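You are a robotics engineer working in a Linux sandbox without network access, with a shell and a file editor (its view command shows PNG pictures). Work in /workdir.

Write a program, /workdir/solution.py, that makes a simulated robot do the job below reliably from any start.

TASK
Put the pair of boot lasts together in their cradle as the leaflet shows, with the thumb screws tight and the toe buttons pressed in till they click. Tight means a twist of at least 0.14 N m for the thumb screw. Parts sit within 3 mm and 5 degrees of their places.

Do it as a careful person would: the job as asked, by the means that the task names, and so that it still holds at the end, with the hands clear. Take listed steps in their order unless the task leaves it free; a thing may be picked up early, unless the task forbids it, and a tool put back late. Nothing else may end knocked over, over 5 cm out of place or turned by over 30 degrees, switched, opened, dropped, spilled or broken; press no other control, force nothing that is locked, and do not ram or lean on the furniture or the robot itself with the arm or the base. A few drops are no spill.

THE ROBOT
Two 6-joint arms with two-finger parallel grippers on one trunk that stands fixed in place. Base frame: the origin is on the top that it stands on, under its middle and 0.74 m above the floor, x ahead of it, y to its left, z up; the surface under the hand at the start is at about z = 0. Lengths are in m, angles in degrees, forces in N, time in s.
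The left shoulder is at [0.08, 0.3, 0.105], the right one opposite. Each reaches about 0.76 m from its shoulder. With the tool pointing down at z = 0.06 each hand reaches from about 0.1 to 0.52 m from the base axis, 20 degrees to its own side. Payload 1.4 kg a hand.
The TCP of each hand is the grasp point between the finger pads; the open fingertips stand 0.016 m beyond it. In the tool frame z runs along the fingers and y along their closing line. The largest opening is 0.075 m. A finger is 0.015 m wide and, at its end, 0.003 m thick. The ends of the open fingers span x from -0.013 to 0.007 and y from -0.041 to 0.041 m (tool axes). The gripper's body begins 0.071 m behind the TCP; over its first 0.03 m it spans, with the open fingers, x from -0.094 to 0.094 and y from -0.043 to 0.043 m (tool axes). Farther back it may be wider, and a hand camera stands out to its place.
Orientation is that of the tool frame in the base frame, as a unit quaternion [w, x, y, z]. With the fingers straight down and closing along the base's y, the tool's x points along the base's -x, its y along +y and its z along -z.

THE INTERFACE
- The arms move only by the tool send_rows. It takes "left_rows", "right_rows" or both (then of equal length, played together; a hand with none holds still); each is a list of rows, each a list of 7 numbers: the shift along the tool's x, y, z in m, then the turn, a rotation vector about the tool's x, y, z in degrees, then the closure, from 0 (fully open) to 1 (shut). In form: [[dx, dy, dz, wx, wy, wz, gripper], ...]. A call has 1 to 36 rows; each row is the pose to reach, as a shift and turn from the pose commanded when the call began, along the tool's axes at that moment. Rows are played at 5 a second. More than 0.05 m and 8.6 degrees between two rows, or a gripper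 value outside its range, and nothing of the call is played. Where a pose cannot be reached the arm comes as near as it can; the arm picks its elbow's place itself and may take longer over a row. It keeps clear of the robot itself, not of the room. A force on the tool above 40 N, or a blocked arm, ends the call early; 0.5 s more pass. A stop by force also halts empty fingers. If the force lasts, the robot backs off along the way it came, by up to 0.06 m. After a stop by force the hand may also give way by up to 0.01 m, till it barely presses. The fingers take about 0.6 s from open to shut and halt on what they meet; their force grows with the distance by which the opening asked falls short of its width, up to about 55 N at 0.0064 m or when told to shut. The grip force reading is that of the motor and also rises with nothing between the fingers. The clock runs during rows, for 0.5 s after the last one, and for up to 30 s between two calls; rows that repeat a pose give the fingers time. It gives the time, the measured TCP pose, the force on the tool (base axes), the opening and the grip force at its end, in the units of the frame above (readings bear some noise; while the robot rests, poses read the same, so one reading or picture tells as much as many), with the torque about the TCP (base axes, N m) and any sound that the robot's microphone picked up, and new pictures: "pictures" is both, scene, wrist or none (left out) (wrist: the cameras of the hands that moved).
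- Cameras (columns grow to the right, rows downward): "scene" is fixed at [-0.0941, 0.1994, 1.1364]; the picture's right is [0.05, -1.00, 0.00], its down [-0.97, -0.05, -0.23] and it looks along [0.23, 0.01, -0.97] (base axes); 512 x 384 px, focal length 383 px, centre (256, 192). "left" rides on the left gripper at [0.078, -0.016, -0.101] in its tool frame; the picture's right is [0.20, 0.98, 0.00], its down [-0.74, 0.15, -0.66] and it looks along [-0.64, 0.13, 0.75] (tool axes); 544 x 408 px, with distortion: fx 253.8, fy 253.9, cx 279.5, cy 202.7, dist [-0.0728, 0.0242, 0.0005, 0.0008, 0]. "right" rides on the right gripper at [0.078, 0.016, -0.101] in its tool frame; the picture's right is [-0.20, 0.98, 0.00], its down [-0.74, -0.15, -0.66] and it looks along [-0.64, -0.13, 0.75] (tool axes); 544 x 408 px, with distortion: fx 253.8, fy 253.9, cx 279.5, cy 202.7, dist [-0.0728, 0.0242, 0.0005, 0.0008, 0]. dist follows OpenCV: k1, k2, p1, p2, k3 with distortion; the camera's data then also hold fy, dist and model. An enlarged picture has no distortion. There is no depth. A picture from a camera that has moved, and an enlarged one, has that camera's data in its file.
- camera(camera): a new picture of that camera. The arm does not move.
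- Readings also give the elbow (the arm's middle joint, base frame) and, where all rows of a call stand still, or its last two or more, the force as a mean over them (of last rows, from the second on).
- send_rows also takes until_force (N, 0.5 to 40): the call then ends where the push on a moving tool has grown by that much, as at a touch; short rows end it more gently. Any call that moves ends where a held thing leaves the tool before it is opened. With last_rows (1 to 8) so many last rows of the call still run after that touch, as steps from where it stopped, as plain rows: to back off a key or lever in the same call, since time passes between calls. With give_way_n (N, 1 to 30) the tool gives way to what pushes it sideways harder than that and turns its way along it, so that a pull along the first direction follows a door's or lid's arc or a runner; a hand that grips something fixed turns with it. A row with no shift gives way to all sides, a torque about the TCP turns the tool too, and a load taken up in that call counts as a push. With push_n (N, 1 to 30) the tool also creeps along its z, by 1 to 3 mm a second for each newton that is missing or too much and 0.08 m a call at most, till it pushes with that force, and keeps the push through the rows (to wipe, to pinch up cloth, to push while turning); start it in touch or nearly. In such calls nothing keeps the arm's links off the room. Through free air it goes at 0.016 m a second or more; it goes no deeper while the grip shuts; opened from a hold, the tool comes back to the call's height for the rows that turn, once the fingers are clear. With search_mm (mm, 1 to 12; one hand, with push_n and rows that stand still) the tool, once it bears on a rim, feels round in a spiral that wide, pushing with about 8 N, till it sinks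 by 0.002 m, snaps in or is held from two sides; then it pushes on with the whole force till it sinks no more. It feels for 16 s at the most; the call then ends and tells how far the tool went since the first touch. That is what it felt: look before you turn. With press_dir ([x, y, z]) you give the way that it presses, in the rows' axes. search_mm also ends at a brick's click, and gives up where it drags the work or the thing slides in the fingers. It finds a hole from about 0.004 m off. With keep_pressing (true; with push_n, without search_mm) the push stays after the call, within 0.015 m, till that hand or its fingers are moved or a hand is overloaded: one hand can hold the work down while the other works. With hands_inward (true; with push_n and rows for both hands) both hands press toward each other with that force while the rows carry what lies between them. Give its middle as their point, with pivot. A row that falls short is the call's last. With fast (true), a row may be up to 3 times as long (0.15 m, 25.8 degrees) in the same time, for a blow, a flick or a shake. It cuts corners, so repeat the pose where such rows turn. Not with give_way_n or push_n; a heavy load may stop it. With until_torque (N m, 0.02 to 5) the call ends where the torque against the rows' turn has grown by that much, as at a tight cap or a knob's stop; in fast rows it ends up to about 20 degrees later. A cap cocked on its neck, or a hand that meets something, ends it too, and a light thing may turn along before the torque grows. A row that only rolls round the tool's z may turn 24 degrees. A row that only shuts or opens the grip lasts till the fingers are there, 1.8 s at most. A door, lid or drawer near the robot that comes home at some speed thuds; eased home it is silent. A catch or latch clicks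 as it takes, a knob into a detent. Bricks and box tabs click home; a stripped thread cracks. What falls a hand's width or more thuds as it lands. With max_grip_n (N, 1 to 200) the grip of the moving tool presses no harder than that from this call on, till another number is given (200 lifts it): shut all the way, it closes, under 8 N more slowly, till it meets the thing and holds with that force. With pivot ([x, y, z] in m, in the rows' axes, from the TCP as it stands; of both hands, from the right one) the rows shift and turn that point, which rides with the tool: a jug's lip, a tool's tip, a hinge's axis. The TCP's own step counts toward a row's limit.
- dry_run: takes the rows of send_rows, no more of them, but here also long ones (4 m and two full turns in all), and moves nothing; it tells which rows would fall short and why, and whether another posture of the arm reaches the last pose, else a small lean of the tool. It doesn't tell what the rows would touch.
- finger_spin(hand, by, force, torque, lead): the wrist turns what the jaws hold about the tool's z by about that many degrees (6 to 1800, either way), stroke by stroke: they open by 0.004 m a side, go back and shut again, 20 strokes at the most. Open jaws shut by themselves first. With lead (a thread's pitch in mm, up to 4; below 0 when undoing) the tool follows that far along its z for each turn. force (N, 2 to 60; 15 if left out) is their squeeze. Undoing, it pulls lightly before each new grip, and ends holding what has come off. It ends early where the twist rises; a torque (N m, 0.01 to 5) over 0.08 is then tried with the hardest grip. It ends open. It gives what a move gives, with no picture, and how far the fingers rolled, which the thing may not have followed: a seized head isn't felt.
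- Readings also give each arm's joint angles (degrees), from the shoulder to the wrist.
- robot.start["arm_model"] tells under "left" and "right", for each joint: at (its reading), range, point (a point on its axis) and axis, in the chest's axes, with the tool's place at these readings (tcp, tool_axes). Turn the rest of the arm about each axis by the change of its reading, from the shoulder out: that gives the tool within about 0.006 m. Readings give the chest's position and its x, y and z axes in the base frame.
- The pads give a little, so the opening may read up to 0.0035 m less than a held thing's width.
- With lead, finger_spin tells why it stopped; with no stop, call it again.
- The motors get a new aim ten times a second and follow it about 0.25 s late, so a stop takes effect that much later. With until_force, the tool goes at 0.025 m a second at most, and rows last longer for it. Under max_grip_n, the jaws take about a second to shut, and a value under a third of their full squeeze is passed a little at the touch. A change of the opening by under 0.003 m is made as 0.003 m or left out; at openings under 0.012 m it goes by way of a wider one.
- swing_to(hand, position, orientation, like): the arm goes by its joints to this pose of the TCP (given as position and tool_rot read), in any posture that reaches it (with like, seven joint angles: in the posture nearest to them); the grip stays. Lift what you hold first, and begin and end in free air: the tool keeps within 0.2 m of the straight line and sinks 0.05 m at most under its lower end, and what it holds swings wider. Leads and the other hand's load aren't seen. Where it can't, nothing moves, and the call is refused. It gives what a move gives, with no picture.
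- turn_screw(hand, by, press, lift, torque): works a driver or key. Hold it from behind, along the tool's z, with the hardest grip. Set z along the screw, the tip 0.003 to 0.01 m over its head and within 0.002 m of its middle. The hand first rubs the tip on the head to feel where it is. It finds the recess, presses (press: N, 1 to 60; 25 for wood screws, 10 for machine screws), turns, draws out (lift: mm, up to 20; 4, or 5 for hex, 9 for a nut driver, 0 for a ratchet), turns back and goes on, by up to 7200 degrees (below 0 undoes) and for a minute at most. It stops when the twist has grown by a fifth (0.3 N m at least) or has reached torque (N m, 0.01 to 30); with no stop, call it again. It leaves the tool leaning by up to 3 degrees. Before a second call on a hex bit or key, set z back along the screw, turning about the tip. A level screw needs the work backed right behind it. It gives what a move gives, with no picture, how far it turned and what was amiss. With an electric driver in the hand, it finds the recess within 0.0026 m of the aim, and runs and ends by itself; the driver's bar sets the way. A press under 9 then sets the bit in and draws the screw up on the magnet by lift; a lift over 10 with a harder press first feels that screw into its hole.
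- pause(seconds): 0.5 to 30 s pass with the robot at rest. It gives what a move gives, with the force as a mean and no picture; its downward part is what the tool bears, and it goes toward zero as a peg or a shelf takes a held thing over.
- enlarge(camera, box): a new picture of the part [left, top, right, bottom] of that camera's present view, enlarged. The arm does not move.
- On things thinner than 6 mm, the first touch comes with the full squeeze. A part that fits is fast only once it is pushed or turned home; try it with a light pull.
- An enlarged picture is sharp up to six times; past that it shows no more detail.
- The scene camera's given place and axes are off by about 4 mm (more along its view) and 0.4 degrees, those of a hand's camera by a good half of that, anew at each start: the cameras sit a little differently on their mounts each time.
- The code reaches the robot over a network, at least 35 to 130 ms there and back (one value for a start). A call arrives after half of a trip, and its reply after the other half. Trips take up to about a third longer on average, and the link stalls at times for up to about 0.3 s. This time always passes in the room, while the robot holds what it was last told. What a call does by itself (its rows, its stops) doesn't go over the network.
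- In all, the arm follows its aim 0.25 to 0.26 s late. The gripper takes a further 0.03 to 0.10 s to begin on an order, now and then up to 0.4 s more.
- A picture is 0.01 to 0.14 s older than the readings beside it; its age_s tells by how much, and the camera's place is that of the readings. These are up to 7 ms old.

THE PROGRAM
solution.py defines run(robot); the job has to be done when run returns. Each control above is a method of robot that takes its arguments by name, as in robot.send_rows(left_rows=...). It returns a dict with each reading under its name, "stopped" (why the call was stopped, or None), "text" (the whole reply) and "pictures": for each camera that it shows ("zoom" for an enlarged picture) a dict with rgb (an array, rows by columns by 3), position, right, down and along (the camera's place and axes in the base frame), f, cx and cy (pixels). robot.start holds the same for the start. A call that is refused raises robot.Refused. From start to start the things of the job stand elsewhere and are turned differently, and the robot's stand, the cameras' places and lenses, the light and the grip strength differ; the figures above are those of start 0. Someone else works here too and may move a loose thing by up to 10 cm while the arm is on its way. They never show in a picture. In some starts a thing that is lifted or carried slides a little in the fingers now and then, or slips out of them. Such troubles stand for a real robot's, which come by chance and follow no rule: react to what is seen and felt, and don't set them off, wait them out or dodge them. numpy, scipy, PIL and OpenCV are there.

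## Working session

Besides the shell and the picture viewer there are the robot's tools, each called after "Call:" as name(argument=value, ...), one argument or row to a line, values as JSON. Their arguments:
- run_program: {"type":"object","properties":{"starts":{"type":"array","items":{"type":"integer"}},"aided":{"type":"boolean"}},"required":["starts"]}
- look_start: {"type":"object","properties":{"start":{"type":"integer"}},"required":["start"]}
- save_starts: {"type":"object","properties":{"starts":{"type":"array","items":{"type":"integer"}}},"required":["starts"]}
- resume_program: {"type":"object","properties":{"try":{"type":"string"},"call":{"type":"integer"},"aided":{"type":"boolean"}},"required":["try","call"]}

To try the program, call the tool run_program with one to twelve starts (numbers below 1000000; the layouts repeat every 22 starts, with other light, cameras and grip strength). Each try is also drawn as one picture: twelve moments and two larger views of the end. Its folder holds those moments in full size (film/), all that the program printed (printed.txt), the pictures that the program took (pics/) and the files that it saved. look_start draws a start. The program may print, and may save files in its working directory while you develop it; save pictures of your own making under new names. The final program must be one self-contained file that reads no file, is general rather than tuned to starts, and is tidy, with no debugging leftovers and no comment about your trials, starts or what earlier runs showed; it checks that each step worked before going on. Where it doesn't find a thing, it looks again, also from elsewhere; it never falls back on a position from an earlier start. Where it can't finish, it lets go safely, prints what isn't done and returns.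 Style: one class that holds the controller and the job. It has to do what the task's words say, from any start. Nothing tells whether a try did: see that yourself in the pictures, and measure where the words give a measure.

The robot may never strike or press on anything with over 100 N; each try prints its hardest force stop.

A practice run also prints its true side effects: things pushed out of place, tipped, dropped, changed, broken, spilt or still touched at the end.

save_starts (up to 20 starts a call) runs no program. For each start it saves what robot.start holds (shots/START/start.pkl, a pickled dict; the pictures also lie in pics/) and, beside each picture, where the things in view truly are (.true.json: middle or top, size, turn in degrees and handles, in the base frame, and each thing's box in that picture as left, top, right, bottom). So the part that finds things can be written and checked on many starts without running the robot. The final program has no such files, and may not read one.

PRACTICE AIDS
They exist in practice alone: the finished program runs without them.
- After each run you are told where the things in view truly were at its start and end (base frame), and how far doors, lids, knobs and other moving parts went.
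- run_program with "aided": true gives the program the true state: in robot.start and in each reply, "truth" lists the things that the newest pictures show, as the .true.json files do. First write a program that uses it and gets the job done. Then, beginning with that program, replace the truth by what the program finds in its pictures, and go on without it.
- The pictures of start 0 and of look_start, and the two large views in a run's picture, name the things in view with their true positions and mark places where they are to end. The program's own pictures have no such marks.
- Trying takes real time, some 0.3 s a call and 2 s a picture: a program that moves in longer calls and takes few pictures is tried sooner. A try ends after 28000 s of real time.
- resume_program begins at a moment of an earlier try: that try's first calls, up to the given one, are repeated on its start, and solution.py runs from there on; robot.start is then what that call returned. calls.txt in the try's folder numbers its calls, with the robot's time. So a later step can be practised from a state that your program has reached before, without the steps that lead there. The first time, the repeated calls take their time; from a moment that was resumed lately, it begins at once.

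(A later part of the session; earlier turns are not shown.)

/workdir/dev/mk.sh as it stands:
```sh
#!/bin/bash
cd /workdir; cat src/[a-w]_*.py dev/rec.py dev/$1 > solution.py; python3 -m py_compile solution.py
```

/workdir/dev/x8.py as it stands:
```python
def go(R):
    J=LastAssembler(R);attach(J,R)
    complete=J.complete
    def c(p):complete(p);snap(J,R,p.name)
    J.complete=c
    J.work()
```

```bash
cd /workdir; cat src/e_motion.py src/g_plan.py
```

```text
    # ------------------------------------------------------------------------------- room to move

    def arm_spheres(self, arm, postures, in_hand):
        """Centres and radii of spheres given in the tool frame, followed by those of the arm's links."""
        frames = links(arm.side, postures, self.foot(arm))
        groups = {6: in_hand, **ARM_SPHERES}
        return (np.concatenate([apply(frames[link], spheres[:, :3]) for link, spheres in groups.items()], -2),
                np.concatenate([spheres[:, 3] for spheres in groups.values()]))

    def other(self, arm):
        return self.arms[arm is self.arms[0]]

    def standing_points(self, without=None):
        """Points on the robot's stand and on the known things that no hand holds."""
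        return np.concatenate([self.stand] + [apply(thing.pose, thing.shape.points) for thing in self.known()
                                              if thing.holder is None and thing is not without])

    def room(self, arm, without=None, floor=0.0, parked=False):
        """Everything that an arm has to keep clear of, with the other arm as it stands or as it will be parked."""
        other = self.other(arm)
        q = PARKED[other.name] if parked else self.true_posture(other)
        spheres = np.r_[np.column_stack(self.arm_spheres(other, q, self.carried(other))),
                        [(*shoulder(other.side)[:2], z, 0.043) for z in (0.05, 0.1, 0.15, 0.19)]]
        clouds = [self.standing_points(without), self.clutter_points(),
                  sphere_points(spheres[spheres[:, 3] > 9 * MM] + [0, 0, 0, 0.018])]
        return Record(tree=cKDTree(np.concatenate(clouds), balanced_tree=False), floor=floor)

    def gaps(self, arm, postures, room, in_hand):
        """Free distance round each sphere of hand and arm, for each of a stack of true postures."""
        centres, radii = self.arm_spheres(arm, postures, in_hand)
        free = np.minimum(room.tree.query(centres, distance_upper_bound=0.085, eps=0.1)[0], 0.085)
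        free = np.minimum(free, centres[..., 2] - np.maximum(room.floor, self.support(centres)))
        free = np.minimum(free, self.wall - centres[..., 1])
        upper_arm, hand = links(arm.side, postures, self.foot(arm))[1], slice(len(in_hand))
        local = apply(inverse(upper_arm), centres[..., hand, :])
        local[..., 2] -= np.clip(local[..., 2], 0, 0.264)
        free[..., hand] = np.minimum(free[..., hand], norm(local) - 0.04)
        return free - radii

    def within_limits(self, arm, postures):
        """Degrees that true postures have to spare; negative out of reach, close above the shoulder or if barred."""
        q = postures - arm.errors[OFFSET]
        upper, lower, hand = np.moveaxis(np.cumsum(q[..., 1:4], -1) * DEGREE, -1, 0)
        ahead = 0.02 + 0.264 * np.sin(upper) + 0.245 * np.sin(lower) - 0.06 * np.cos(lower) + 0.074 * np.sin(hand)
        spare = np.nan_to_num(np.minimum(np.minimum(q - LOWEST, HIGHEST - q).min(-1), (ahead - 0.06) * 300), nan=-99)
        if arm.barred:
            spare = np.minimum(spare, cKDTree(arm.barred).query(np.nan_to_num(postures))[0] - SHUNNED)
        return spare

    def leaned(self, arm, tools):
        """A stack of tool poses, each leaning outward as far as the arm needs to reach it well."""
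        axes = unit(np.cross(tools[:, :3, 3] - shoulder(arm.side), [0, 0, 1]))
        tools, spare = tools.copy(), self.within_limits(arm, self.postures(arm, tools))
        for _ in range(3):
            short = np.flatnonzero(spare < 8)
            if len(short):
                tried = pose(Rotation.from_rotvec(axes[short] * 5 * DEGREE).as_matrix() @ tools[short, :3, :3],
                             tools[short, :3, 3])
                gained = self.within_limits(arm, self.postures(arm, tried))
                better = gained >= spare[short]
                tools[short[better]], spare[short[better]] = tried[better], gained[better]
        return tools

    def carried(self, arm, opening=None):
        """Spheres of the hand and of what it holds."""
        spheres = hand_spheres(arm.side, arm.opening if opening is None else opening)
        if arm.held is None:
            return spheres
        points = apply(arm.held.pose, thin(arm.held.shape.points, 0.016 if arm.held.kind in BLOCKS else 0.008))
        return np.r_[spheres, np.c_[points, np.full(len(points), 3 * MM)]]

    def free_way(self, arm, start, end, room, in_hand, margin):
        """Whether the straight way in joint space keeps the margin, or no less than its two ends do."""
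        shares = np.linspace(0, 1, 3 + int(np.abs(end - start) @ JOINT_LEVERS / 0.03))
        postures = start + np.outer(shares, end - start)
        spare = self.within_limits(arm, postures)
        if spare.min() < min(0, spare[0], spare[-1]):
            return False
        gaps = self.gaps(arm, postures, room, in_hand)
        travel = shares[:, None] * (np.abs(end - start) @ JOINT_LEVERS)
        needed = np.minimum(gaps[0] + 0.1 * travel, gaps[-1] + 0.1 * travel[::-1]) - 3 * MM
        return bool(np.all(gaps >= np.minimum(margin, needed)))

    def route(self, arm, goal, room, in_hand, margin):
        """Postures from the present one to the goal by a short free way, or None."""
        start = self.true_posture(arm)
        if self.free_way(arm, start, goal, room, in_hand, margin):
            return [start, goal]
        scales = self.random.uniform(0.15, 1, (900, 1))
        stops = start + self.random.random((900, 1)) * (goal - start)
        stops += scales * (self.random.normal(size=(900, 6)) * [12, 14, 14, 18, 12, 25] + [0, -14, -14, 0, 0, 0])
        stops = stops[self.within_limits(arm, stops) > 2]
        stops = stops[self.gaps(arm, stops, room, in_hand).min(1) > margin + 5 * MM]
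        outward, inward = (np.abs(stops - end) @ JOINT_LEVERS for end in (start, goal))
        firsts, lasts = [], []
        for stop in stops[np.argsort(outward + inward)[:90]]:
            first, last = (self.free_way(arm, end, stop, room, in_hand, margin) for end in (start, goal))
            if first and last:
                return [start, stop, goal]
            for a, b in [(stop, b) for b in lasts[:3] if first] + [(a, stop) for a in firsts[:3] if last]:
                if self.free_way(arm, a, b, room, in_hand, margin):
                    return [start, a, b, goal]
            firsts += [stop] * first
            lasts += [stop] * last
        return None

    # ------------------------------------------------------------------------------- moving

    def resync(self, arm):
        """Make the commanded pose known again, by commanding the pose that the arm reads."""
        arm.command = tool_pose(arm.side, np.clip(arm.q + arm.sag, LOWEST + 0.5, HIGHEST - 0.5))
        x, y, z, w = Rotation.from_matrix(arm.command[:3, :3]).as_quat().tolist()
        try:
            self.note(self.robot.swing_to(hand=arm.name, position=arm.command[:3, 3].tolist(),
                                          orientation=[w, x, y, z], like=np.insert(arm.q, 2, 0).tolist()))
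        except self.robot.Refused:
            self.log('resync refused')

    def rows(self, arm, commands):
        twists = to_twist(inverse(arm.command) @ commands)
        rows = np.c_[twists[:, :3], twists[:, 3:] / DEGREE, np.full(len(twists), arm.grip)]
        return {f'{arm.name}_rows': rows.tolist()}

    def send(self, arm, commands, **options):
        """Play commanded tool poses as rows; gives the last reply, with 'complete' false if it ended early."""
        for first in range(0, len(commands), 36):
            rows = self.rows(arm, commands[first:first + 36])
            reply = self.note(self.robot.send_rows(**rows, pictures='none', **options))
            reply['complete'] = not reply['stopped'] and 'out of reach' not in reply['text']
            if not reply['complete']:
                arm.command = tool_pose(arm.side, arm.q + arm.sag)
                break
            arm.command = commands[first:first + 36][-1]
        return reply

    def commands_for(self, arm, postures):
        """Tool poses to command so that the arm truly passes through these postures, and the last readings due."""
        lead, sense, leads, senses = np.zeros(6), arm.sense, [], []
        for step in np.diff(postures, axis=0, prepend=self.true_posture(arm)[None]):
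            lead, sense = np.clip(lead + 6 * step, -1, 1), np.clip(sense + 5 * step, -1, 1)
            leads.append(lead)
            senses.append(sense)
        readings = postures - self.misreading(arm, postures, np.array(senses))
        aims = np.clip(readings + arm.sag + STICKING * np.array(leads), LOWEST + 0.3, HIGHEST - 0.3)
        return tool_pose(arm.side, aims), readings[-1]

    def paced(self, commands, speed):
        """Rows along a finely sampled way that start and end gently; speed is in metres a second."""
        steps = to_twist(inverse(commands[:-1]) @ commands[1:])
        rows = np.maximum(norm(steps[:, :3]) / (speed / 5), norm(steps[:, 3:]) / (min(8, 2 + 30 * speed) * DEGREE))
        rows = np.r_[0, np.cumsum(rows + 1e-9)]
        count = int(np.ceil(rows[-1] + min(1.3, rows[-1])))
        pace = np.minimum(1, 0.55 * np.minimum(np.arange(count) + 1, count - np.arange(count) - 0.2))
        where = np.interp(np.cumsum(pace) / pace.sum() * rows[-1], rows, np.arange(len(rows)))
        before = np.minimum(where.astype(int), len(steps) - 1)
        return commands[before] @ from_twist(steps[before] * (where - before)[:, None])

    def follow(self, arm, legs, speed, learn=1.0, **options):
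        """Move along legs of finely sampled true postures, and learn that share of the arm's sag at the end."""
        commands, due = self.commands_for(arm, np.concatenate(legs))
        rows, last = [], arm.command
        for leg in np.split(commands, np.cumsum([len(leg) for leg in legs[:-1]], dtype=int)):
            miss = to_twist(inverse(leg[0]) @ last)
            rows.append(self.paced(leg @ from_twist(np.outer(np.linspace(1, 0, len(leg)), miss)), speed))
            last = rows[-1][-1]
        reply = self.send(arm, np.concatenate(rows + [last[None]]), **options)
        self.log('~', learn, due - arm.q, (self.tool(arm)[:3, 3] - self.tool(arm, legs[-1][-1])[:3, 3]) / MM, legs[-1][-1] - legs[0][0])
        if reply['complete']:
            arm.sag = np.clip(arm.sag + learn * (due - arm.q), -6, 6)
        else:
            self.resync(arm)
        return reply

    def steer(self, arm, goals, speed=0.05, learn=0.6, **options):
        """Move the tool straight through one or more poses; false if they are out of reach or the arm is stopped."""
        tools = np.r_[self.tool(arm)[None], np.reshape(goals, (-1, 4, 4))]
        legs = [self.postures(arm, blend(a, b, np.linspace(0, 1, 12))) for a, b in zip(tools, tools[1:])]
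        if np.isnan(legs).any():
            return False
        return self.follow(arm, legs, speed, learn, **options)['complete']

    def permitted(self, arm, postures):
        """Whether the robot would let an arm go this way, once it is clear of where it is; if not, bar what it won't."""
        postures = postures[np.linspace(0, len(postures) - 1, 37).astype(int)[1:]]
        text = self.robot.dry_run(**self.rows(arm, self.commands_for(arm, postures)[0]))['text']
        short = [int(row) - 1 for row in re.findall(r'\d+', text.partition('(')[0])]
        short = [row for count, row in enumerate(short) if row != count or row > 8]
        arm.barred += list(postures[short])
        if short:
            self.log('barred', arm.name, postures[short[0]], len(short), text.partition('(')[2][:70])
        return not short

    def travel(self, arm, goal, room=None, speed=0.22):
        """Go to a true posture through free air; false if there is no way or the arm was stopped."""
        room, in_hand = room or self.room(arm), self.carried(arm, max(arm.opening, FULL_OPENING * (1 - arm.grip)))
        for margin in (0.022, 0.022, 0.012, 0.012, 0.006):
            stops = self.route(arm, goal, room, in_hand, margin) if self.within_limits(arm, goal) > 0 else None
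            legs = stops and [np.linspace(a, b, 40) for a, b in zip(stops, stops[1:])]
            if legs and self.permitted(arm, np.concatenate(legs)):
                reply = self.follow(arm, legs, speed, 0.85)
                if not reply['complete'] and 'left the tool' not in (reply['stopped'] or ''):
                    self.back_off(arm, np.concatenate(legs))
                return reply['complete']
        return False

    def back_off(self, arm, postures):
        """After a stop on a way, bar what lies just ahead and go a little way back."""
        along = np.cumsum(norm(np.diff(postures, axis=0, prepend=postures[:1])))
        here = along[norm(postures - self.true_posture(arm)).argmin()]
        arm.barred.append(postures[np.abs(along - here - 3).argmin()])
        self.follow(arm, [np.linspace(self.true_posture(arm), postures[np.abs(along - here + 8).argmin()], 12)], 0.08, 0)

    def set_opening(self, arm, opening):
        grip = 1 - min(opening / FULL_OPENING, 1)
        if abs(grip - arm.grip) > 0.01:
            arm.grip = grip
            self.send(arm, np.stack([arm.command] * 3))

    def park(self, arm):
        """Lift an arm out of the way of the other one and of the fixed camera."""
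        for _ in range(3):
            if np.abs(self.true_posture(arm) - PARKED[arm.name]).max() < 8 or self.travel(arm, PARKED[arm.name]):
                return
            arm.barred = [q for q in arm.barred if norm(q - PARKED[arm.name]) > 2 * SHUNNED]
            self.withdraw(arm, up=LIFT)

    def wake(self, arm):
        """Shut the fingers and rise from the pose in which the arm was left."""
        self.resync(arm)
        arm.grip = 1.0
        self.follow(arm, [np.linspace(self.true_posture(arm), PARKED[arm.name], 40)], 0.2)

    # ------------------------------------------------------------------------------- planning

    def last_frame(self, kind, side):
        """The frame of a last as its seated block of that kind has it, or else as the cradle has it."""
        for part in self.pair(kind):
            if part.side == side and part.seated:
                return part.pose @ shift(*np.negative(ORIGINS[kind]) * MM)
        return self.cradle.pose @ shift(*np.r_[HEEL_IN_CRADLE, POCKET_FLOOR] * [MM, -side * MM, MM]) @ turn(Z, 180)

    def seat(self, part):
        """Where a part belongs, given how the parts before it lie."""
        handling = HANDLING[part.kind]
        place, mark = (apply(self.last_frame(kind, part.side), np.array([[along * MM, 0, 0]]))[0]
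                       for kind, along in (handling.by, handling.toward))
        heading = turn(Z, np.degrees(np.arctan2(place[1] - mark[1], place[0] - mark[0])))
        return shift(*place) @ heading @ shift(*np.subtract(ORIGINS[part.kind], (handling.by[1], 0, 0)) * MM)

    def stance_costs(self, arm, room, tools, hold, exact, rise):
        """How awkward it is to have the tool at each pose, back from it and above it; infinite if it can't be.

        Up to the exact height the tool has to keep its direction; farther off it may lean.
        """
        flat = tools.reshape(-1, 4, 4)
        spheres = hand_spheres(arm.side, hold.opening * MM)
        needed = np.r_[leeway(spheres), [0.011] * sum(map(len, ARM_SPHERES.values()))]
        spare, slack = np.where(flat[:, 2, 2] < -0.2, 99.0, -99), np.ones(len(flat))
        for up, back in dict.fromkeys([(0, 0), (exact, 0), (rise, 0), (0, hold.back)]):
            live = np.flatnonzero((spare > 3) & (slack > 0))
            there = shift(0, 0, up * MM) @ flat[live] @ shift(0, 0, -back * MM)
            postures = self.postures(arm, self.leaned(arm, there) if up > exact or back else there)
            spare[live] = np.minimum(spare[live], self.within_limits(arm, postures))
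            live, postures = live[spare[live] > 3], postures[spare[live] > 3]
            gaps = self.gaps(arm, postures, room, spheres) - needed
            slack[live] = np.minimum(slack[live], gaps.min(1))
        costs = 1.5 * np.exp(-abs(slack) / 0.003) + 2 * np.exp(-abs(spare - 3) / 5) + 0.6 * (1 + flat[:, 2, 2])
        return np.where((spare > 3) & (slack > 0), costs, np.inf).reshape(tools.shape[:-2])

    def table_costs(self, arm, room, hold, poses, grasps):
        """The cost of taking or leaving a part in each pose with each grasp."""
        return self.stance_costs(arm, room, poses[..., None, :, :] @ grasps, hold, 0, LIFT)

    def seating_costs(self, arm, room, part, grasps):
        """The cost of seating a part in each of its attitudes with each grasp."""
        handling, (attitudes, dislikes) = HANDLING[part.kind], attitudes_of(part)
        low = handling.stages[-1][2] + handling.slack
        tools = (self.seat(part) @ shift(0, 0, low * MM) @ attitudes)[:, None] @ grasps
        costs = self.stance_costs(arm, room, tools, part.holds[0], *(handling.approach[i][2] - low for i in (-1, 0)))
        return costs + dislikes[:, None] + blindness(part, grasps)

    def spare_places(self, part):
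        """Poses in which a part may be set down on clear table, and how cramped each is."""
        free = self.clear[0] & ~footprint(self.standing_points(part))
        free = cv2.distanceTransform(free.astype(np.uint8), cv2.DIST_L2, 3) * CELL
        spots = PLACES[(free[cells_under(PLACES)] > 0.03) & (PLACES[:, 0] < 0.5)]
        tilt = RESTS[part.kind][0][0] if part.kind in RESTS else 0
        yaws = turn(Z, [0] if part.kind == 'thimble' else np.arange(0, 360, 15))
        places = (pose(position=spots + [0, 0, HANDLING[part.kind].height * MM])[:, None] @ yaws).reshape(-1, 4, 4)
        places = self.random.permutation(places)[:8000] @ turn(Y, tilt)
        margins = free[cells_under(apply(places, part.shape.sparse))].min(1)
        chosen = np.flatnonzero(margins > 0.015)[:120 if part.kind == 'thimble' else 1200]
        places, cramped = places[chosen], 2 * np.exp((0.015 - margins[chosen]) / 0.02)
        return places, cramped + 3 * ramp(places[:, 0, 3], 0.15, 0) + norm((places - self.world_pose(part))[:, :2, 3])

    def takes(self, arm, room, part, hold):
        """For each grasp of a hold: the cheapest way to turn it about the part as that lies now, and its cost."""
        spins = spins_of(part, part.pose[None], 15 if hold is part.holds[0] else 5)[0]
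        costs = self.table_costs(arm, room, hold, spins, hold.grasps)
        extra = hold.dislikes + 0.7 * (arm is not self.busy) + 3 * (hold is not part.holds[0])
        return Record(arm=arm, hold=hold, costs=costs.min(0) + extra, extra=extra,
                      grasps=inverse(part.pose) @ spins[costs.argmin(0)] @ hold.grasps)

    def plan(self, part, aside=False):
        """The next move of a part: an arm, a grasp, and a place to set it down, or none if it goes to its seat.

        A part that no grasp can take straight to its seat is set down where one can. Gives None if it can't be had.
        """
        rooms = {arm.name: self.room(arm, without=part, parked=True) for arm in self.arms}
        options, moves = [self.takes(arm, rooms[arm.name], part, part.holds[0]) for arm in self.arms], []
        for option in options:
            option.seating = self.seating_costs(option.arm, rooms[option.arm.name], part, option.hold.grasps).min(0)
            costs = option.costs + option.seating + np.where(aside, np.inf, 0)
            moves.append(Record(cost=costs.min(), arm=option.arm, hold=option.hold, place=None,
                                grasp=option.grasps[costs.argmin()]))
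        if min(move.cost for move in moves) > 6:
            others = [self.takes(arm, rooms[arm.name], part, hold) for arm in self.arms for hold in part.holds[1:]
                      if min(option.costs.min() for option in options) > 4]
            moves += self.detours(part, rooms, options + others, options)
        move = min(moves, key=lambda move: move.cost)
        return move if np.isfinite(move.cost) else None

    def detours(self, part, rooms, firsts, seconds):
        """For each first option the best move that sets a part down, counting in the best second one that seats it."""
        places, cramped = self.spare_places(part)
        firsts = [option for option in firsts if np.isfinite(option.costs).any()]
        if len(places) == 0 or not firsts:
            return []
        spins = spins_of(part, places, 15 if part.kind == 'thimble' else 180)

        def through(option, costs):
            arm, hold = option.arm, option.hold
            spheres = hand_spheres(arm.side, hold.opening * MM)
            heights = apply(spins[0][:, None] @ hold.grasps, spheres[:, :3])[..., 2] - spheres[:, 3]
            usable = (heights - leeway(spheres) > 0).all(-1).any(0) & np.isfinite(costs)
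            cheapest = np.flatnonzero(usable)[np.argsort(costs[usable])[:12]]
            table = np.full((len(places), len(costs)), np.inf)
            table[:, cheapest] = self.table_costs(arm, rooms[arm.name], hold, spins, hold.grasps[cheapest]).min(1)
            return table + costs

        onward = np.min([through(option, option.seating + option.extra).min(1) for option in seconds], 0)
        moves = []
        for option in sorted(firsts, key=lambda option: option.costs.min())[:4]:
            costs = through(option, option.costs) + (1 + cramped + np.minimum(onward, 30))[:, None]
            place, grasp = np.unravel_index(costs.argmin(), costs.shape)
            moves.append(Record(cost=costs.min(), arm=option.arm, hold=option.hold, place=places[place],
                                grasp=option.grasps[grasp]))
        return moves
```

```bash
cd /workdir/dev; ./mk.sh x8.py; wc -l ../solution.py; cat l.sh; cat ed.py; cat lib.py
```

```text
2307 ../solution.py
#!/bin/bash
# l.sh run [from [to]] : condensed log
awk -v a=${2:-0} -v b=${3:-99999} '$1+0>=a && $1+0<=b' /workdir/runs/$1/lines.txt | grep -v ' ~ ' | grep -v 'None 0$' | grep -Ev "${X:-^$}" | cut -c1-${W:-120}
def edit(p,*pairs):
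    p='/workdir/src/'+p if '/' not in p else p
    s=open(p).read()
    for a,b in pairs:
        assert s.count(a)==1,(p,s.count(a),a)
        s=s.replace(a,b)
    open(p,'w').write(s)
def between(p,a,b,new):
    p='/workdir/src/'+p if '/' not in p else p
    s=open(p).read();i=s.index(a);j=s.index(b,i) if b else len(s);open(p,'w').write(s[:i]+new+s[j:])
def append(p,new):
    open('/workdir/src/'+p,'a').write(new)
import glob,sys,pickle,time,os
sys.path.insert(0,'/workdir')
from tools_montage import montage
_src=''.join(open(f).read() for f in sorted(glob.glob('/workdir/src/[a-w]_*.py')))
open('/workdir/tmp/all_src.py','w').write(_src)
exec(compile(_src,'/workdir/tmp/all_src.py','exec'))
np.set_printoptions(precision=3,suppress=True,linewidth=170)
class Fake:
    def __init__(s,st): s.start=st
def show(view,fits,sc=1.5,gamma=.8):
    im=cv2.resize((255*(view.rgb[...,::-1]/255.)**gamma).astype(np.uint8),None,fx=sc,fy=sc,interpolation=cv2.INTER_CUBIC)
    for f in fits:
        if f is None:continue
        U=(project(view,apply(f.place,f.points))+.5)*sc-.5
        for u,m in zip(U,f.matched):
            if abs(u).max()<3000:cv2.circle(im,tuple(np.round(u*16).astype(int).tolist()),12,(0,255,255) if m>.4 else (0,0,255),-1,cv2.LINE_AA,4)
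        cv2.putText(im,'%.2f'%f.share,tuple(np.median(U,0).astype(int).tolist()),0,.5,(255,0,255),2)
    return im
KINDS={'forepart':'fore','heel part':'heel','instep block':'instep'}
def truth_pose(J,th):
    "-> thing,pose for green parts"
    n=th['name'].split(' ',1)
    if n[-1] not in KINDS:return None,None
    t=[p for p in J.parts if p.name==n[0]+' '+KINDS[n[1]]][0];P=t.shape.points;c=(P.min(0)+P.max(0))/2
    return t,shift(*th['centre'])@turn(Z,th['yaw'])@shift(*-c)
def load(run):
    L,T=pickle.load(open(glob.glob(f'/workdir/runs/{run}*/log.pkl')[0] if '_' not in run else f'/workdir/runs/{run}/log.pkl','rb'))
    for e in L:
        for p in e['pictures'].values():p['rgb']=cv2.imdecode(p['rgb'],-1)
    return L,T
def report(J,T):
    out=['cradle %s sd %s wall %.3f'%(np.round(J.cradle.pose[:3,3]*1000),np.sqrt(np.diag(J.doubt)[J.cradle.slot[:2]]).round(4)*1000,J.wall)]
    for th in T:
        t,P=truth_pose(J,th)
        if t:out.append(t.name[0]+t.kind[0]+(' MISSING' if t.pose is None else ' %s %.1f'%(np.round((J.world_pose(t)[:3,3]-P[:3,3])*1000).astype(int),rotation_vector(inverse(P)@J.world_pose(t))[2]/DEGREE)))
    for p in J.parts[6:]:
        if p.pose is None:out.append(p.name+' MISSING');continue
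        W=J.world_pose(p);z=np.array(PROFILES[p.kind])[:,1];c=apply(W,np.array([[0,0,(z.min()+z.max())/2*MM]]))[0]
        th=min([t for t in T if p.kind in t['name']] or T,key=lambda t:norm(t['centre']-c))
        out.append('%s%s %s tilt %d/%d'%(p.name[0],p.kind[0],np.round((c-th['centre'])*1000).astype(int),np.arccos(W[2,2].clip(-1,1))/DEGREE,th.get('tilt',0)))
    return '; '.join(out)
def mapimg(J,sc=4):
    h=np.logical_and.accumulate(~J.clear).sum(0);im=cv2.applyColorMap((h*50).astype(np.uint8),cv2.COLORMAP_JET)
    c=J.clutter_points();c=c[(c[:,2]>.06)&(c[:,0]<J.far+.25)]
    if len(c):im[footprint(c)]=200
    im=cv2.resize(im,None,fx=sc,fy=sc,interpolation=0)
    for t in J.known():
        for u in ((apply(J.world_pose(t),t.shape.points)[:,:2]-CELLS[0,0,:2])/CELL*sc+sc/2).astype(int).tolist():cv2.circle(im,u[::-1],0,(60,90,140) if t.kind=='cradle' else (0,255,0) if t.kind in BLOCKS else (255,255,255),-1)
    return np.ascontiguousarray(im[::-1,::-1])
class Replay:
    "feeds logged pictures; a zoom is the logged one if it covers the box's middle, else an upscaled crop"
    def __init__(s,L): s.L=L;s.start=L[0];s.i=0
    def camera(s,camera): return s.L[s.i]
    def enlarge(s,camera,box):
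        c=np.add(box[:2],box[2:])/2
        for e in s.L[s.i+1:]:
            if e['call']!='enlarge':break
            b=e['kw']['box']
            if norm(np.add(b[:2],b[2:])/2-c)<.15*(b[2]-b[0]):return e
        p=dict(s.L[s.i]['pictures'][camera]);v=make_view(p);x0,y0,x1,y1=box;k=544/(x1-x0)
        p.pop('dist',0);p['rgb']=cv2.resize(v.rgb[y0:y1,x0:x1],(544,int(round((y1-y0)*k))),interpolation=cv2.INTER_CUBIC);p['f']*=k;p['cx']=(p['cx']-x0)*k;p['cy']=(p['cy']-y0)*k
        return {'pictures':{'zoom':p}}
def replay(L,hook=None,log=None,end=None,prep=None):
    R=Replay(L);J=LastAssembler(R)
    if log:J.log=log
    if prep:prep(J)
    for i,e in enumerate(L[1:end],1):
        R.i=i
        if 'left_opening' in e:J.note(e)
        elif e['call']=='camera':
            v=J.observe({'scene':J.scene,'left':J.arms[0],'right':J.arms[1]}[e['kw']['camera']]);v.i=i
            if hook:hook(J,v,e)
    return J
def loadJ(path):
    J=LastAssembler(Fake(pickle.load(open('/workdir/shots/0/start.pkl','rb'))));fresh=J.parts;J.__dict__.update(pickle.load(open('/workdir/runs/'+path,'rb')))
    for p,f in zip(J.parts,fresh):p.shape,p.holds=f.shape,f.holds;p.__dict__.setdefault('last_seen',None)
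    for a in J.arms:a.__dict__.setdefault('barred',[])
    return J
def angs(T):return 'tilt %d roll %d'%(np.degrees(np.arctan2(T[2,0],-T[2,2])),np.degrees(np.arcsin(T[2,1])))
def why(J,p,n=6,tools=None,rise=LIFT,arms=None):
    h=p.holds[int(os.environ.get('H',0))];room=J.room((arms or J.arms)[0],without=p,parked=True)
    if tools is None:tools=(spins_of(p,p.pose[None],15)[0][:,None]@h.grasps).reshape(-1,4,4)
    tools=tools[tools[:,2,2]<-.2]
    for arm in arms or J.arms:
        room=J.room(arm,without=p,parked=True);sp=hand_spheres(arm.side,h.opening*MM);needed=.5*MM+.035*np.r_[norm(sp[:,:3]-[0,0,.012]),[.3]*9]
        q=np.stack([J.postures(arm,t) for t in (tools,J.leaned(arm,tools@shift(0,0,-h.back*MM)),J.leaned(arm,shift(0,0,rise*MM)@tools))],1);s=J.within_limits(arm,q)
        ok=np.flatnonzero(s.min(1)>-8)
        if not len(ok):print(arm.name,'unreachable');continue
        g=J.gaps(arm,q[ok],room,sp)-needed
        for j in np.argsort(-np.minimum(g.min((1,2))*1000,(s[ok].min(1)-3)))[:n]:
            k,i=np.unravel_index(g[j].argmin(),g[j].shape);c=J.arm_spheres(arm,q[ok[j],k],sp)[0][i]
            print(arm.name[0],angs(tools[ok[j]]),q[ok[j],0].round(),'spare',s[ok[j]].round(),'slack %.1f'%(g[j].min()*1000),'way',k,(sp[i]*1000).round() if i<len(sp) else 'link%d'%(i-len(sp)),'at',(c*1000).round(),'vs',(room.tree.data[room.tree.query(c)[1]]*1000).round())
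def overlay(e,p):
    if not e.get('fits') or os.environ.get('N'):return p['rgb'][...,::-1].copy()
    im=make_view(p).rgb[...,::-1].copy()
    for n,U,M in e['fits']:
        for u,m in zip(U.astype(float),M):
            if abs(u).max()<3000:cv2.circle(im,tuple(np.round(u*16).astype(int).tolist()),14,(0,255,255) if m>.4 else (255,0,255),-1,cv2.LINE_AA,4)
    return im
```

Call:
run_program(
  starts=[6,0,2,5],
  aided=true,
)

```text
start 6: the program ran to its end; ended at 1192 s after 637 calls; force stops 0; side effects: none; picture: runs/025_start6/film.png
truly, at the start (base frame, m): left forepart middle [0.213, 0.202, 0.031], turned 168.0 degrees; left heel part middle [0.417, 0.186, 0.049], turned -177.0 degrees; left instep block middle [0.474, 0.083, 0.024], turned -170.0 degrees; steel thimble middle [0.372, 0.009, 0.021], turned -143.0 degrees; right forepart middle [0.206, 0.569, 0.031], turned -28.0 degrees; right heel part middle [0.406, 0.566, 0.049], turned -176.0 degrees; right instep block middle [0.467, 0.672, 0.024], turned 150.0 degrees; steel thimble middle [0.422, 0.752, 0.021], turned 13.0 degrees; thumb screw middle [0.063, 0.102, 0.008], turned -160.0 degrees; thumb screw middle [0.33, 0.751, 0.007], turned 67.0 degrees; blue mould frame middle [0.418, -0.35, 0.016], turned -90.0 degrees; brass size insert middle [0.385, -0.135, 0.008], turned -90.0 degrees; leaflet middle [0.597, -0.35, 0.133], turned -90.0 degrees; leaflet middle [0.597, 0.38, 0.133], turned -90.0 degrees; thumb nut middle [0.468, -0.118, 0.027], turned 90.0 degrees; black tread block middle [0.301, -0.135, 0.01], turned -97.0 degrees
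truly, at the end (base frame, m): left forepart middle [0.278, 0.323, 0.036], turned 180.0 degrees; left heel part middle [0.403, 0.318, 0.054], turned -180.0 degrees; left instep block middle [0.341, 0.32, 0.079], turned -180.0 degrees; steel thimble middle [0.434, 0.322, 0.09], turned -126.0 degrees; right forepart middle [0.245, 0.468, 0.043], turned -103.0 degrees; right heel part middle [0.406, 0.566, 0.049], turned -176.0 degrees; right instep block middle [0.467, 0.672, 0.024], turned 150.0 degrees; steel thimble middle [0.422, 0.752, 0.021], turned 13.0 degrees; thumb screw middle [0.063, 0.102, 0.008], turned -160.0 degrees; red toe button middle [0.395, 0.385, 0.019], turned 83.0 degrees; thumb screw middle [0.37, 0.322, 0.082], turned -173.0 degrees; leaflet middle [0.597, 0.38, 0.133], turned -90.0 degrees; thumb nut middle [0.468, -0.118, 0.027], turned 90.0 degrees; brass size insert middle [0.385, -0.135, 0.008], turned -90.0 degrees; black tread block middle [0.301, -0.135, 0.01], turned -97.0 degrees; guide pin middle [0.468, -0.058, 0.027], turned 90.0 degrees
STOP 164  stopped in row 12 (left hand): the held thing left the tool; the commanded pose is now the measured one []
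STOP 479  stopped in row 5 (left hand): the held thing left the tool; the commanded pose is now the measured one []
STOP 561  the twist at the wrist rose to the torque asked for []
STOP 562  the twist at the wrist rose to the torque asked for []
STOP 631  stopped in row 24 (left hand): the force on the tool changed by as much as was asked; the commanded pose now lies on the row's line, as far along as the tool got []
Not done: right fore (not in place), right heel (not in place), right instep (not in place), right screw (not in place), right thimble (not in place), left button (not in place), right button (not in place)

start 0: the program ran to its end; ended at 3313 s after 2016 calls; force stops 0; side effects: none; picture: runs/025_start0/film.png
truly, at the start (base frame, m): left forepart middle [0.074, 0.127, 0.031], turned -10.0 degrees; left heel part middle [0.362, 0.082, 0.049], turned -168.0 degrees; left instep block middle [0.532, -0.03, 0.024], turned -150.0 degrees; steel thimble middle [0.12, -0.083, 0.021], turned -118.0 degrees; right forepart middle [0.093, 0.451, 0.031], turned 162.0 degrees; right heel part middle [0.398, 0.465, 0.049], turned -177.0 degrees; right instep block middle [0.47, 0.619, 0.024], turned 145.0 degrees; steel thimble middle [0.295, 0.252, 0.026], turned 95.0 degrees; thumb screw middle [0.417, 0.2, 0.016], turned -149.0 degrees; thumb screw middle [0.24, 0.66, 0.008], turned 4.0 degrees; brass size insert middle [0.385, -0.235, 0.008], turned -90.0 degrees; thumb nut middle [0.468, -0.218, 0.027], turned 90.0 degrees; black tread block middle [0.301, -0.235, 0.01], turned -97.0 degrees; guide pin middle [0.468, -0.158, 0.027], turned 90.0 degrees; black tread block middle [0.386, -0.151, 0.01], turned -101.0 degrees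; blue mould frame middle [0.418, -0.45, 0.016], turned -90.0 degrees
truly, at the end (base frame, m): left forepart middle [0.279, 0.221, 0.036], turned -180.0 degrees; left heel part middle [0.403, 0.218, 0.054], turned -180.0 degrees; left instep block middle [0.342, 0.22, 0.079], turned -179.0 degrees; steel thimble middle [0.433, 0.338, 0.09], turned -31.0 degrees; right forepart middle [0.277, 0.339, 0.036], turned -180.0 degrees; right heel part middle [0.401, 0.343, 0.054], turned 180.0 degrees; right instep block middle [0.34, 0.34, 0.079], turned 179.0 degrees; steel thimble middle [0.434, 0.222, 0.09], turned 35.0 degrees; thumb screw middle [0.37, 0.222, 0.082], turned -150.0 degrees; red toe button middle [0.251, 0.221, 0.041], turned 173.0 degrees; thumb screw middle [0.368, 0.339, 0.082], turned 119.0 degrees; blue toe button middle [0.249, 0.339, 0.041], turned 179.0 degrees; leaflet middle [0.593, 0.272, 0.133], turned -92.0 degrees; thumb nut middle [0.468, -0.218, 0.027], turned 90.0 degrees; brass size insert middle [0.385, -0.235, 0.008], turned -90.0 degrees; black tread block middle [0.386, -0.151, 0.01], turned -101.0 degrees
STOP 454  the twist at the wrist rose to the torque asked for []
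STOP 455  the twist at the wrist rose to the torque asked for []
STOP 469  stopped in row 7 (left hand): the held thing left the tool; the commanded pose is now the measured one []
STOP 543  the twist at the wrist rose to the torque asked for []
STOP 545  the twist at the wrist rose to the torque asked for []
STOP 546  the twist at the wrist rose to the torque asked for []
Not done: left screw (not in place), left button (not fastened), right button (not fastened)

start 2: the program ran to its end; ended at 2273 s after 1646 calls; force stops 1, the hardest at 40 N; side effects: none; picture: runs/025_start2/film.png
truly, at the start (base frame, m): left forepart middle [0.252, -0.02, 0.031], turned -177.0 degrees; left heel part middle [0.417, -0.014, 0.049], turned -177.0 degrees; left instep block middle [0.509, -0.109, 0.024], turned 177.0 degrees; steel thimble middle [0.156, 0.065, 0.021], turned 162.0 degrees; right forepart middle [0.221, 0.396, 0.031], turned 170.0 degrees; right heel part middle [0.417, 0.374, 0.049], turned 177.0 degrees; right instep block middle [0.523, 0.487, 0.024], turned -165.0 degrees; steel thimble middle [0.292, 0.124, 0.026], turned 80.0 degrees; thumb screw middle [0.106, -0.125, 0.007], turned -179.0 degrees; red toe button middle [0.25, -0.202, 0.007], turned 97.0 degrees; thumb screw middle [0.072, 0.174, 0.008], turned 28.0 degrees; blue toe button middle [0.339, 0.538, 0.007], turned -114.0 degrees; thumb nut middle [0.468, -0.318, 0.027], turned 90.0 degrees; brass size insert middle [0.385, -0.335, 0.008], turned -90.0 degrees; black tread block middle [0.386, -0.251, 0.01], turned -101.0 degrees; guide pin middle [0.468, -0.258, 0.027], turned 90.0 degrees
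truly, at the end (base frame, m): left forepart middle [0.278, 0.123, 0.036], turned 180.0 degrees; left heel part middle [0.402, 0.118, 0.054], turned 180.0 degrees; left instep block middle [0.341, 0.12, 0.079], turned 179.0 degrees; steel thimble middle [0.156, 0.065, 0.021], turned 162.0 degrees; right forepart middle [0.278, 0.237, 0.036], turned -180.0 degrees; right heel part middle [0.381, 0.472, 0.027], turned -165.0 degrees; right instep block middle [0.523, 0.487, 0.024], turned -165.0 degrees; steel thimble middle [0.433, 0.122, 0.09], turned 93.0 degrees; thumb screw middle [0.106, -0.125, 0.007], turned -179.0 degrees; red toe button middle [0.251, 0.123, 0.041], turned -164.0 degrees; thumb screw middle [0.072, 0.174, 0.008], turned 28.0 degrees; guide pin middle [0.468, -0.258, 0.027], turned 90.0 degrees; black tread block middle [0.386, -0.251, 0.01], turned -101.0 degrees; orange tread block middle [0.3, -0.25, 0.01], turned -43.0 degrees; thumb nut middle [0.468, -0.318, 0.027], turned 90.0 degrees; leaflet middle [0.597, 0.18, 0.133], turned -90.0 degrees
"]
STOP 1322  None ["right hand out of reach, approached as far as the arm can: row 2 (row 2: the arm would meet the robot's body; short by 0.009 m and 0.0 degrees)"]
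STOP 1332  None ["right hand out of reach, approached as far as the arm can: row 1 (row 1: the arm would meet the robot's body; short by 0.004 m and 0.0 degrees)"]
STOP 1339  None ["right hand out of reach, approached as far as the arm can: row 4 (row 4: the arm would meet the robot's body; short by 0.008 m and 0.0 degrees)"]
STOP 1351  None ["left hand out of reach, approached as far as the arm can: row 3 (row 3: the arm would meet the robot's body; short by 0.005 m and 4.0 degrees)"]
STOP 1360  None ["left hand out of reach, approached as far as the arm can: row 1 (row 1: the arm would meet the robot's body; short by 0.005 m and 1.0 degrees)"]
STOP 1363  None ["left hand out of reach, approached as far as the arm can: row 4 (row 4: the arm would meet the robot's body; short by 0.003 m and 2.0 degrees)"]
STOP 1374  None ["right hand out of reach, approached as far as the arm can: row 1 (row 1: the arm would meet the robot's body; short by 0.003 m and 0.0 degrees)"]
STOP 1384  None ["right hand out of reach, approached as far as the arm can: row 1 (row 1: the arm would meet the robot's body; short by 0.004 m and 0.0 degrees)"]
STOP 1394  None ["right hand out of reach, approached as far as the arm can: row 1 (row 1: the arm would meet the robot's body; short by 0.003 m and 0.0 degrees)"]
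STOP 1401  None ["right hand out of reach, approached as far as the arm can: row 5 (row 5: the arm would meet the robot's body; short by 0.005 m and 0.0 degrees)"]
STOP 1413  None ["left hand out of reach, approached as far as the arm can: row 2 (row 2: the arm would meet the robot's body; short by 0.004 m and 4.0 degrees)"]
STOP 1422  None ["left hand out of reach, approached as far as the arm can: row 1 (row 1: the arm would meet the robot's body; short by 0.003 m and 1.0 degrees)"]
STOP 1428  None ["left hand out of reach, approached as far as the arm can: row 1 (row 1: the arm would meet the robot's body; short by 0.004 m and 0.0 degrees)"]
STOP 1436  None ["right hand out of reach, approached as far as the arm can: row 4 (row 4: the arm would meet the robot's body; short by 0.005 m and 0.0 degrees)"]
Not done: right heel (not in place), right instep (not in place), left screw (not in place), right screw (not in place), right thimble (not in place), left button (not fastened), right button (not in place)

start 5: the program ran to its end; ended at 1135 s after 523 calls; force stops 0; side effects: none; picture: runs/025_start5/film.png
truly, at the start (base frame, m): left forepart middle [0.081, 0.127, 0.031], turned -16.0 degrees; left heel part middle [0.354, 0.172, 0.049], turned -173.0 degrees; left instep block middle [0.363, -0.006, 0.024], turned -178.0 degrees; steel thimble middle [0.451, 0.024, 0.021], turned -115.0 degrees; right forepart middle [0.136, 0.527, 0.031], turned 41.0 degrees; right heel part middle [0.36, 0.506, 0.049], turned 165.0 degrees; right instep block middle [0.377, 0.649, 0.024], turned 179.0 degrees; steel thimble middle [0.249, 0.299, 0.026], turned -6.0 degrees; thumb screw middle [0.221, 0.201, 0.014], turned -52.0 degrees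; red toe button middle [0.271, 0.261, 0.012], turned -97.0 degrees; thumb screw middle [0.495, 0.587, 0.008], turned -155.0 degrees; blue mould frame middle [0.368, -0.4, 0.016], turned -90.0 degrees; thumb nut middle [0.418, -0.168, 0.027], turned 90.0 degrees; brass size insert middle [0.335, -0.185, 0.008], turned -90.0 degrees; leaflet middle [0.547, -0.4, 0.133], turned -90.0 degrees; guide pin middle [0.418, -0.108, 0.027], turned 90.0 degrees
truly, at the end (base frame, m): left forepart middle [0.081, 0.127, 0.031], turned -16.0 degrees; left heel part middle [0.354, 0.172, 0.049], turned -173.0 degrees; left instep block middle [0.363, -0.006, 0.024], turned -178.0 degrees; steel thimble middle [0.383, 0.387, 0.09], turned -70.0 degrees; right forepart middle [0.227, 0.388, 0.036], turned 180.0 degrees; right heel part middle [0.351, 0.391, 0.054], turned 180.0 degrees; right instep block middle [0.29, 0.389, 0.079], turned 180.0 degrees; steel thimble middle [0.406, 0.093, 0.021], turned -65.0 degrees; thumb screw middle [0.318, 0.388, 0.082], turned 137.0 degrees; red toe button middle [0.214, -0.055, 0.007], turned -60.0 degrees; thumb screw middle [0.495, 0.587, 0.008], turned -155.0 degrees; blue toe button middle [0.362, 0.461, 0.007], turned -170.0 degrees; leaflet middle [0.547, 0.33, 0.133], turned -90.0 degrees; thumb nut middle [0.418, -0.168, 0.027], turned 90.0 degrees; leaflet middle [0.547, -0.4, 0.133], turned -90.0 degrees
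 0.0 degree"]
STOP 468  None ["left hand out of reach, approached as far as the arm can: row 2 (row 2: the arm would meet the robot's body; short by 0.008 m and 1.0 degrees)"]
STOP 469  None ["left hand out of reach, approached as far as the arm can: row 1 (row 1: the arm would meet the robot's body; short by 0.003 m and 1.0 degrees)"]
STOP 472  None ["left hand out of reach, approached as far as the arm can: row 1 (row 1: the arm would meet the robot's body; short by 0.003 m and 1.0 degrees)"]
STOP 475  None ["left hand out of reach, approached as far as the arm can: row 1 (row 1: the arm would meet the robot's body; short by 0.003 m and 1.0 degrees)"]
STOP 476  None ["left hand out of reach, approached as far as the arm can: row 2 (row 2: the arm would meet the robot's body; short by 0.007 m and 1.0 degrees)"]
STOP 477  None ["left hand out of reach, approached as far as the arm can: row 1, 2, 3, 4, 5 (row 1: the arm would meet the robot's body; short by 0.0 m and 0.0 degree"]
STOP 478  None ["left hand out of reach, approached as far as the arm can: row 2 (row 2: the arm would meet the robot's body; short by 0.007 m and 1.0 degrees)"]
STOP 479  None ["left hand out of reach, approached as far as the arm can: row 1 (row 1: the arm would meet the robot's body; short by 0.004 m and 1.0 degrees)"]
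STOP 482  None ["left hand out of reach, approached as far as the arm can: row 1 (row 1: the arm would meet the robot's body; short by 0.003 m and 1.0 degrees)"]
STOP 485  None ["left hand out of reach, approached as far as the arm can: row 1 (row 1: the arm would meet the robot's body; short by 0.004 m and 1.0 degrees)"]
STOP 486  None ["left hand out of reach, approached as far as the arm can: row 2 (row 2: the arm would meet the robot's body; short by 0.007 m and 1.0 degrees)"]
STOP 487  None ["left hand out of reach, approached as far as the arm can: row 1, 2, 3, 4, 5 (row 1: the arm would meet the robot's body; short by 0.0 m and 0.0 degree"]
STOP 488  None ["left hand out of reach, approached as far as the arm can: row 2 (row 2: the arm would meet the robot's body; short by 0.007 m and 1.0 degrees)"]
STOP 489  None ["left hand out of reach, approached as far as the arm can: row 1 (row 1: the arm would meet the robot's body; short by 0.003 m and 1.0 degrees)"]
Not done: left fore (not in place), left heel (not in place), left instep (not in place), left screw (not in place), left thimble (not in place), left button (not in place), right button (not in place)
```

```bash
cd /workdir/dev; X='aim|stage|closed|in hand| scan|glance' W=260 ./l.sh 025_start0 | awk '{print}' | head -120
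```

```text
8 instep ((r 0.47))
9 right button [0.30 0.34 0.01] 0.74 3
10 left screw [0.45 0.22 0.01] 0.68 1
11 right screw [0.22 0.65 0.01] 0.75 3
12 left thimble [0.30 0.25 0.04] 0.44 1
15 fore ((r 0.84) (l 0.55))
16 left thimble [0.30 0.25 0.04] 0.71 1
19 fore ((l 0.88) (r 0.45))
20 left button [0.28 -0.13 0.01] 0.66 2
21 right thimble [0.13 -0.08 0.04] 0.6 1
27 heel ((l 0.9) (r 0.5) (l 0.46))
30 instep ((r 0.93) (l 0.56))
30 instep ((r 0.24))
34 barred left [47.6 -30.8 120.7 78.6 67.2 88.2] 1 row 33: joint 6 at its end (1 is at the shoulder); short by 0.02 m and
35 barred left [51.1 -28.9 116.3 75.0 66.8 93.7] 1 row 25: joint 6 at its end (1 is at the shoulder); short by 0.009 m an
36 barred left [48.1 -22.1 114.7 67.3 66.7 90.0] 1 row 17: joint 6 at its end (1 is at the shoulder); short by 0.043 m an
37 barred left [52.7 -21.5 115.8 75.4 69.2 88.4] 1 row 17: joint 6 at its end (1 is at the shoulder); short by 0.039 m an
40 heel ((r 0.87) (l 0.58))
55 instep ((l 0.47) (r 0.21))
58 instep ((l 0.47) (r 0.21))
78 instep ((r 0.24))
79 barred right [32.6 -13.3 104.2 80.7 113.1 -101.5] 1 row 36: joint 4 at its end (1 is at the shoulder); short by 0.005 m an
91 instep ((l 0.87) (r 0.54))
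91 move left screw (right 6.6 False 34 0)
102 move left screw (left 5.6 False 34 0)
128 move left thimble (left 1.9 False 33 0)
154 move right button (left 6.7 False 24 0)
180 move left fore (left 0.4 True 42 0)
191 barred left [18.1 11.8 101.0 59.6 91.3 9.2] 1 row 35: joint 6 at its end (1 is at the shoulder); short by 0.009 m an
200 move left fore (left 0.7 True 42 0)
226 seated? left fore [0.49 0.16 0.17 0.39 -0.10 -0.42]
226 snap left fore t 341
226 DONE left fore
226 move right fore (left 0.3 True 42 0)
254 seated? right fore [0.22 -0.15 0.19 0.09 -0.04 -0.14]
254 snap right fore t 370
254 DONE right fore
254 move left heel (left 0.5 True 75 0)
282 seated? left heel [0.37 0.31 -0.68 0.03 -0.11 -0.14]
282 snap left heel t 404
282 DONE left heel
282 move right heel (left 0.4 True 75 0)
308 seated? right heel [-0.40 0.05 0.00 0.07 0.06 0.01]
308 snap right heel t 435
308 DONE right heel
308 move left instep (left 5.7 True 72 0)
340 seated? left instep [1.9 0.4 -0.5 -0.1 -0.2 -0.2]
340 snap left instep t 474
340 DONE left instep
340 move right instep (left 4 True 72 0)
368 seated? right instep [2.2 3.1 4.5 2.4 -2.8 -1.0]
370 seated? right instep [1.5 3.2 1.7 3.6 0.9 -1.4]
370 move right instep (left 0.7 True 72 0)
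402 seated? right instep [1.36 0.45 1.09 0.63 -0.63 -0.36]
402 snap right instep t 540
402 DONE right instep
402 move left screw (left 1.5 True 34 0)
438 seated? left screw [-0.6 0.9 3.7 0.1 0.1 -0.0]
438 over left screw left 1.54
450 spin 301 4 None [376.9 220.7 117.5]
451 spin 362 4 None [378.3 220.9 119.4]
452 spin 520 4 None [378.5 220.1 119.4]
453 spin 319 4 None [376.7 220.5 118.5]
454 spin 182 4 the twist at the wrist rose to the torque asked for [373.7 215.3 102.0]
455 spin 0 2 the twist at the wrist rose to the torque asked for [371.5 216.5 102.0]
459 proud left screw [-0.11 -0.70 0.25]
459 snap left screw t 1024
459 DONE left screw
459 move right screw (left 8 False 27.5 0)
460 move right screw (left 8.5 False 14 0)
461 move right screw (left 8.7 False 14 0)
461 move right screw (left 9 False 27.5 0)
463 barred left [-61.4 -0.9 123.9 24.7 91.0 100.5] 3 row 34: joint 6 at its end (1 is at the shoulder); short by 0.01 m and
463 move right screw (left 9 False 27.5 0)
464 move right screw (left 9.1 False 14 0)
465 move right screw (left 9.1 False 14 0)
465 move right screw (left 9.4 False 14 0)
465 move right screw (left 7.9 False 27.5 0)
466 move right screw (left 8.5 False 14 0)
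470 move right screw (left 8.6 False 14 0)
493 move right screw (left 1.4 True 34 0)
530 seated? right screw [-0.4 -0.4 4.6 -0.0 0.2 0.1]
530 over right screw left 1.32
540 spin 660 5 None [377.2 334.1 120.8]
541 spin 320 5 None [380.9 335.9 120.6]
542 spin 183 3 None [377.0 337.1 122.0]
543 spin 299 4 the twist at the wrist rose to the torque asked for [380.0 336.3 120.6]
544 spin 210 4 None [385.6 339.6 121.6]
545 spin 35 2 the twist at the wrist rose to the torque asked for [379.5 342.5 120.8]
546 spin 38 2 the twist at the wrist rose to the torque asked for [378.8 342.7 120.4]
550 proud right screw [0.46 0.16 0.96]
550 snap right screw t 1712
550 DONE right screw
550 move left thimble (left 0.4 True 33 0)
659 move left thimble (left 0.5 True 33 0)
731 seated? left thimble [-0.02 0.02 -0.18 0.79 1.32 -0.00]
731 snap left thimble t 1875
731 DONE left thimble
731 move right thimble (left 0.4 True 33 0)
814 seated? right thimble [-0.0 0.2 -0.2 -0.3 1.8 0.0]
814 snap right thimble t 1945
814 DONE right thimble
814 move left button (left 7.8 False 24 0)
839 move left button (left 7.4 False 24 0)
863 move left button (left 3.9 True 24 0)
907 lean [7.2 0.4 1.8 3.1 1.6 1.8 2.0 2.1 1.6 0.3 1.2 -1.7 2.7]
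909 seated? left button [-0.54 0.48 0.25 -0.24 -0.53 -0.12]
909 over left button left 0.278
919 pushed 14 (left_position: [0.2531, 0.224, 0.0661] left_tool_rot: [-0.026, -0.015, 1.0, 0.006] left_wrist_force: [3.0, 0.6, 14.1] left_mean force: [1.7, -0.06, 12.62] left_wrist_torque: [0.04, -0.01, -0.01] left_opening: 0.0 left_grip_force: 42.5 left_joint
921 pushed 22 (left_position: [0.2527, 0.2235, 0.0658] left_tool_rot: [-0.019, -0.015, 1.0, 0.002] left_wrist_force: [1.5, 0.3, 23.1] left_mean force: [1.03, 0.54, 18.96] left_wrist_torque: [0.03, -0.01, 0.03] left_opening: 0.0 left_grip_force: 42.1 left_joint
923 pushed 30 (left_position: [0.2503, 0.2243, 0.0623] left_tool_rot: [-0.017, -0.013, 1.0, -0.002] left_wrist_force: [1.4, 2.3, 31.0] left_mean force: [0.61, 1.17, 23.65] left_wrist_torque: [0.02, 0.0, 0.01] left_opening: 0.0 left_grip_force: 42.3 left_joint 
927 lean [6.1 2.5 3.5 2.8 0.7 1.0 1.4 0.9 -0.5 -0.7 -1.0 -0.3 2.5]
929 seated? left button [0.74 0.73 -0.41 -0.24 -0.11 -0.07]
929 over left button left 0.274
939 pushed 14 (left_position: [0.2512, 0.2249, 0.0662] left_tool_rot: [-0.021, -0.018, 1.0, 0.0] left_wrist_force: [0.6, 0.3, 14.1] left_mean force: [1.42, -0.03, 12.19] left_wrist_torque: [0.01, 0.02, 0.0] left_opening: 0.0 left_grip_force: 41.9 left_joint an
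941 pushed 22 (left_position: [0.2512, 0.2247, 0.0657] left_tool_rot: [-0.017, -0.016, 1.0, -0.003] left_wrist_force: [1.5, 0.7, 22.8] left_mean force: [1.07, 0.82, 18.99] left_wrist_torque: [0.04, 0.0, 0.0] left_opening: 0.0 left_grip_force: 42.1 left_joint a
943 pushed 30 (left_position: [0.2488, 0.2249, 0.0623] left_tool_rot: [-0.014, -0.015, 1.0, -0.007] left_wrist_force: [1.0, 2.4, 29.7] left_mean force: [0.45, 1.49, 23.85] left_wrist_torque: [0.0, 0.01, 0.01] left_opening: 0.0 left_grip_force: 42.0 left_joint 
947 lean [6.1 4.2 3.6 2.4 1.5 1.4 1.1 1.2 -0.4 -0.9 -0.1 1.4 2.1]
949 seated? left button [0.81 0.62 -0.45 -0.35 0.07 -0.05]
949 over left button left 0.274
```

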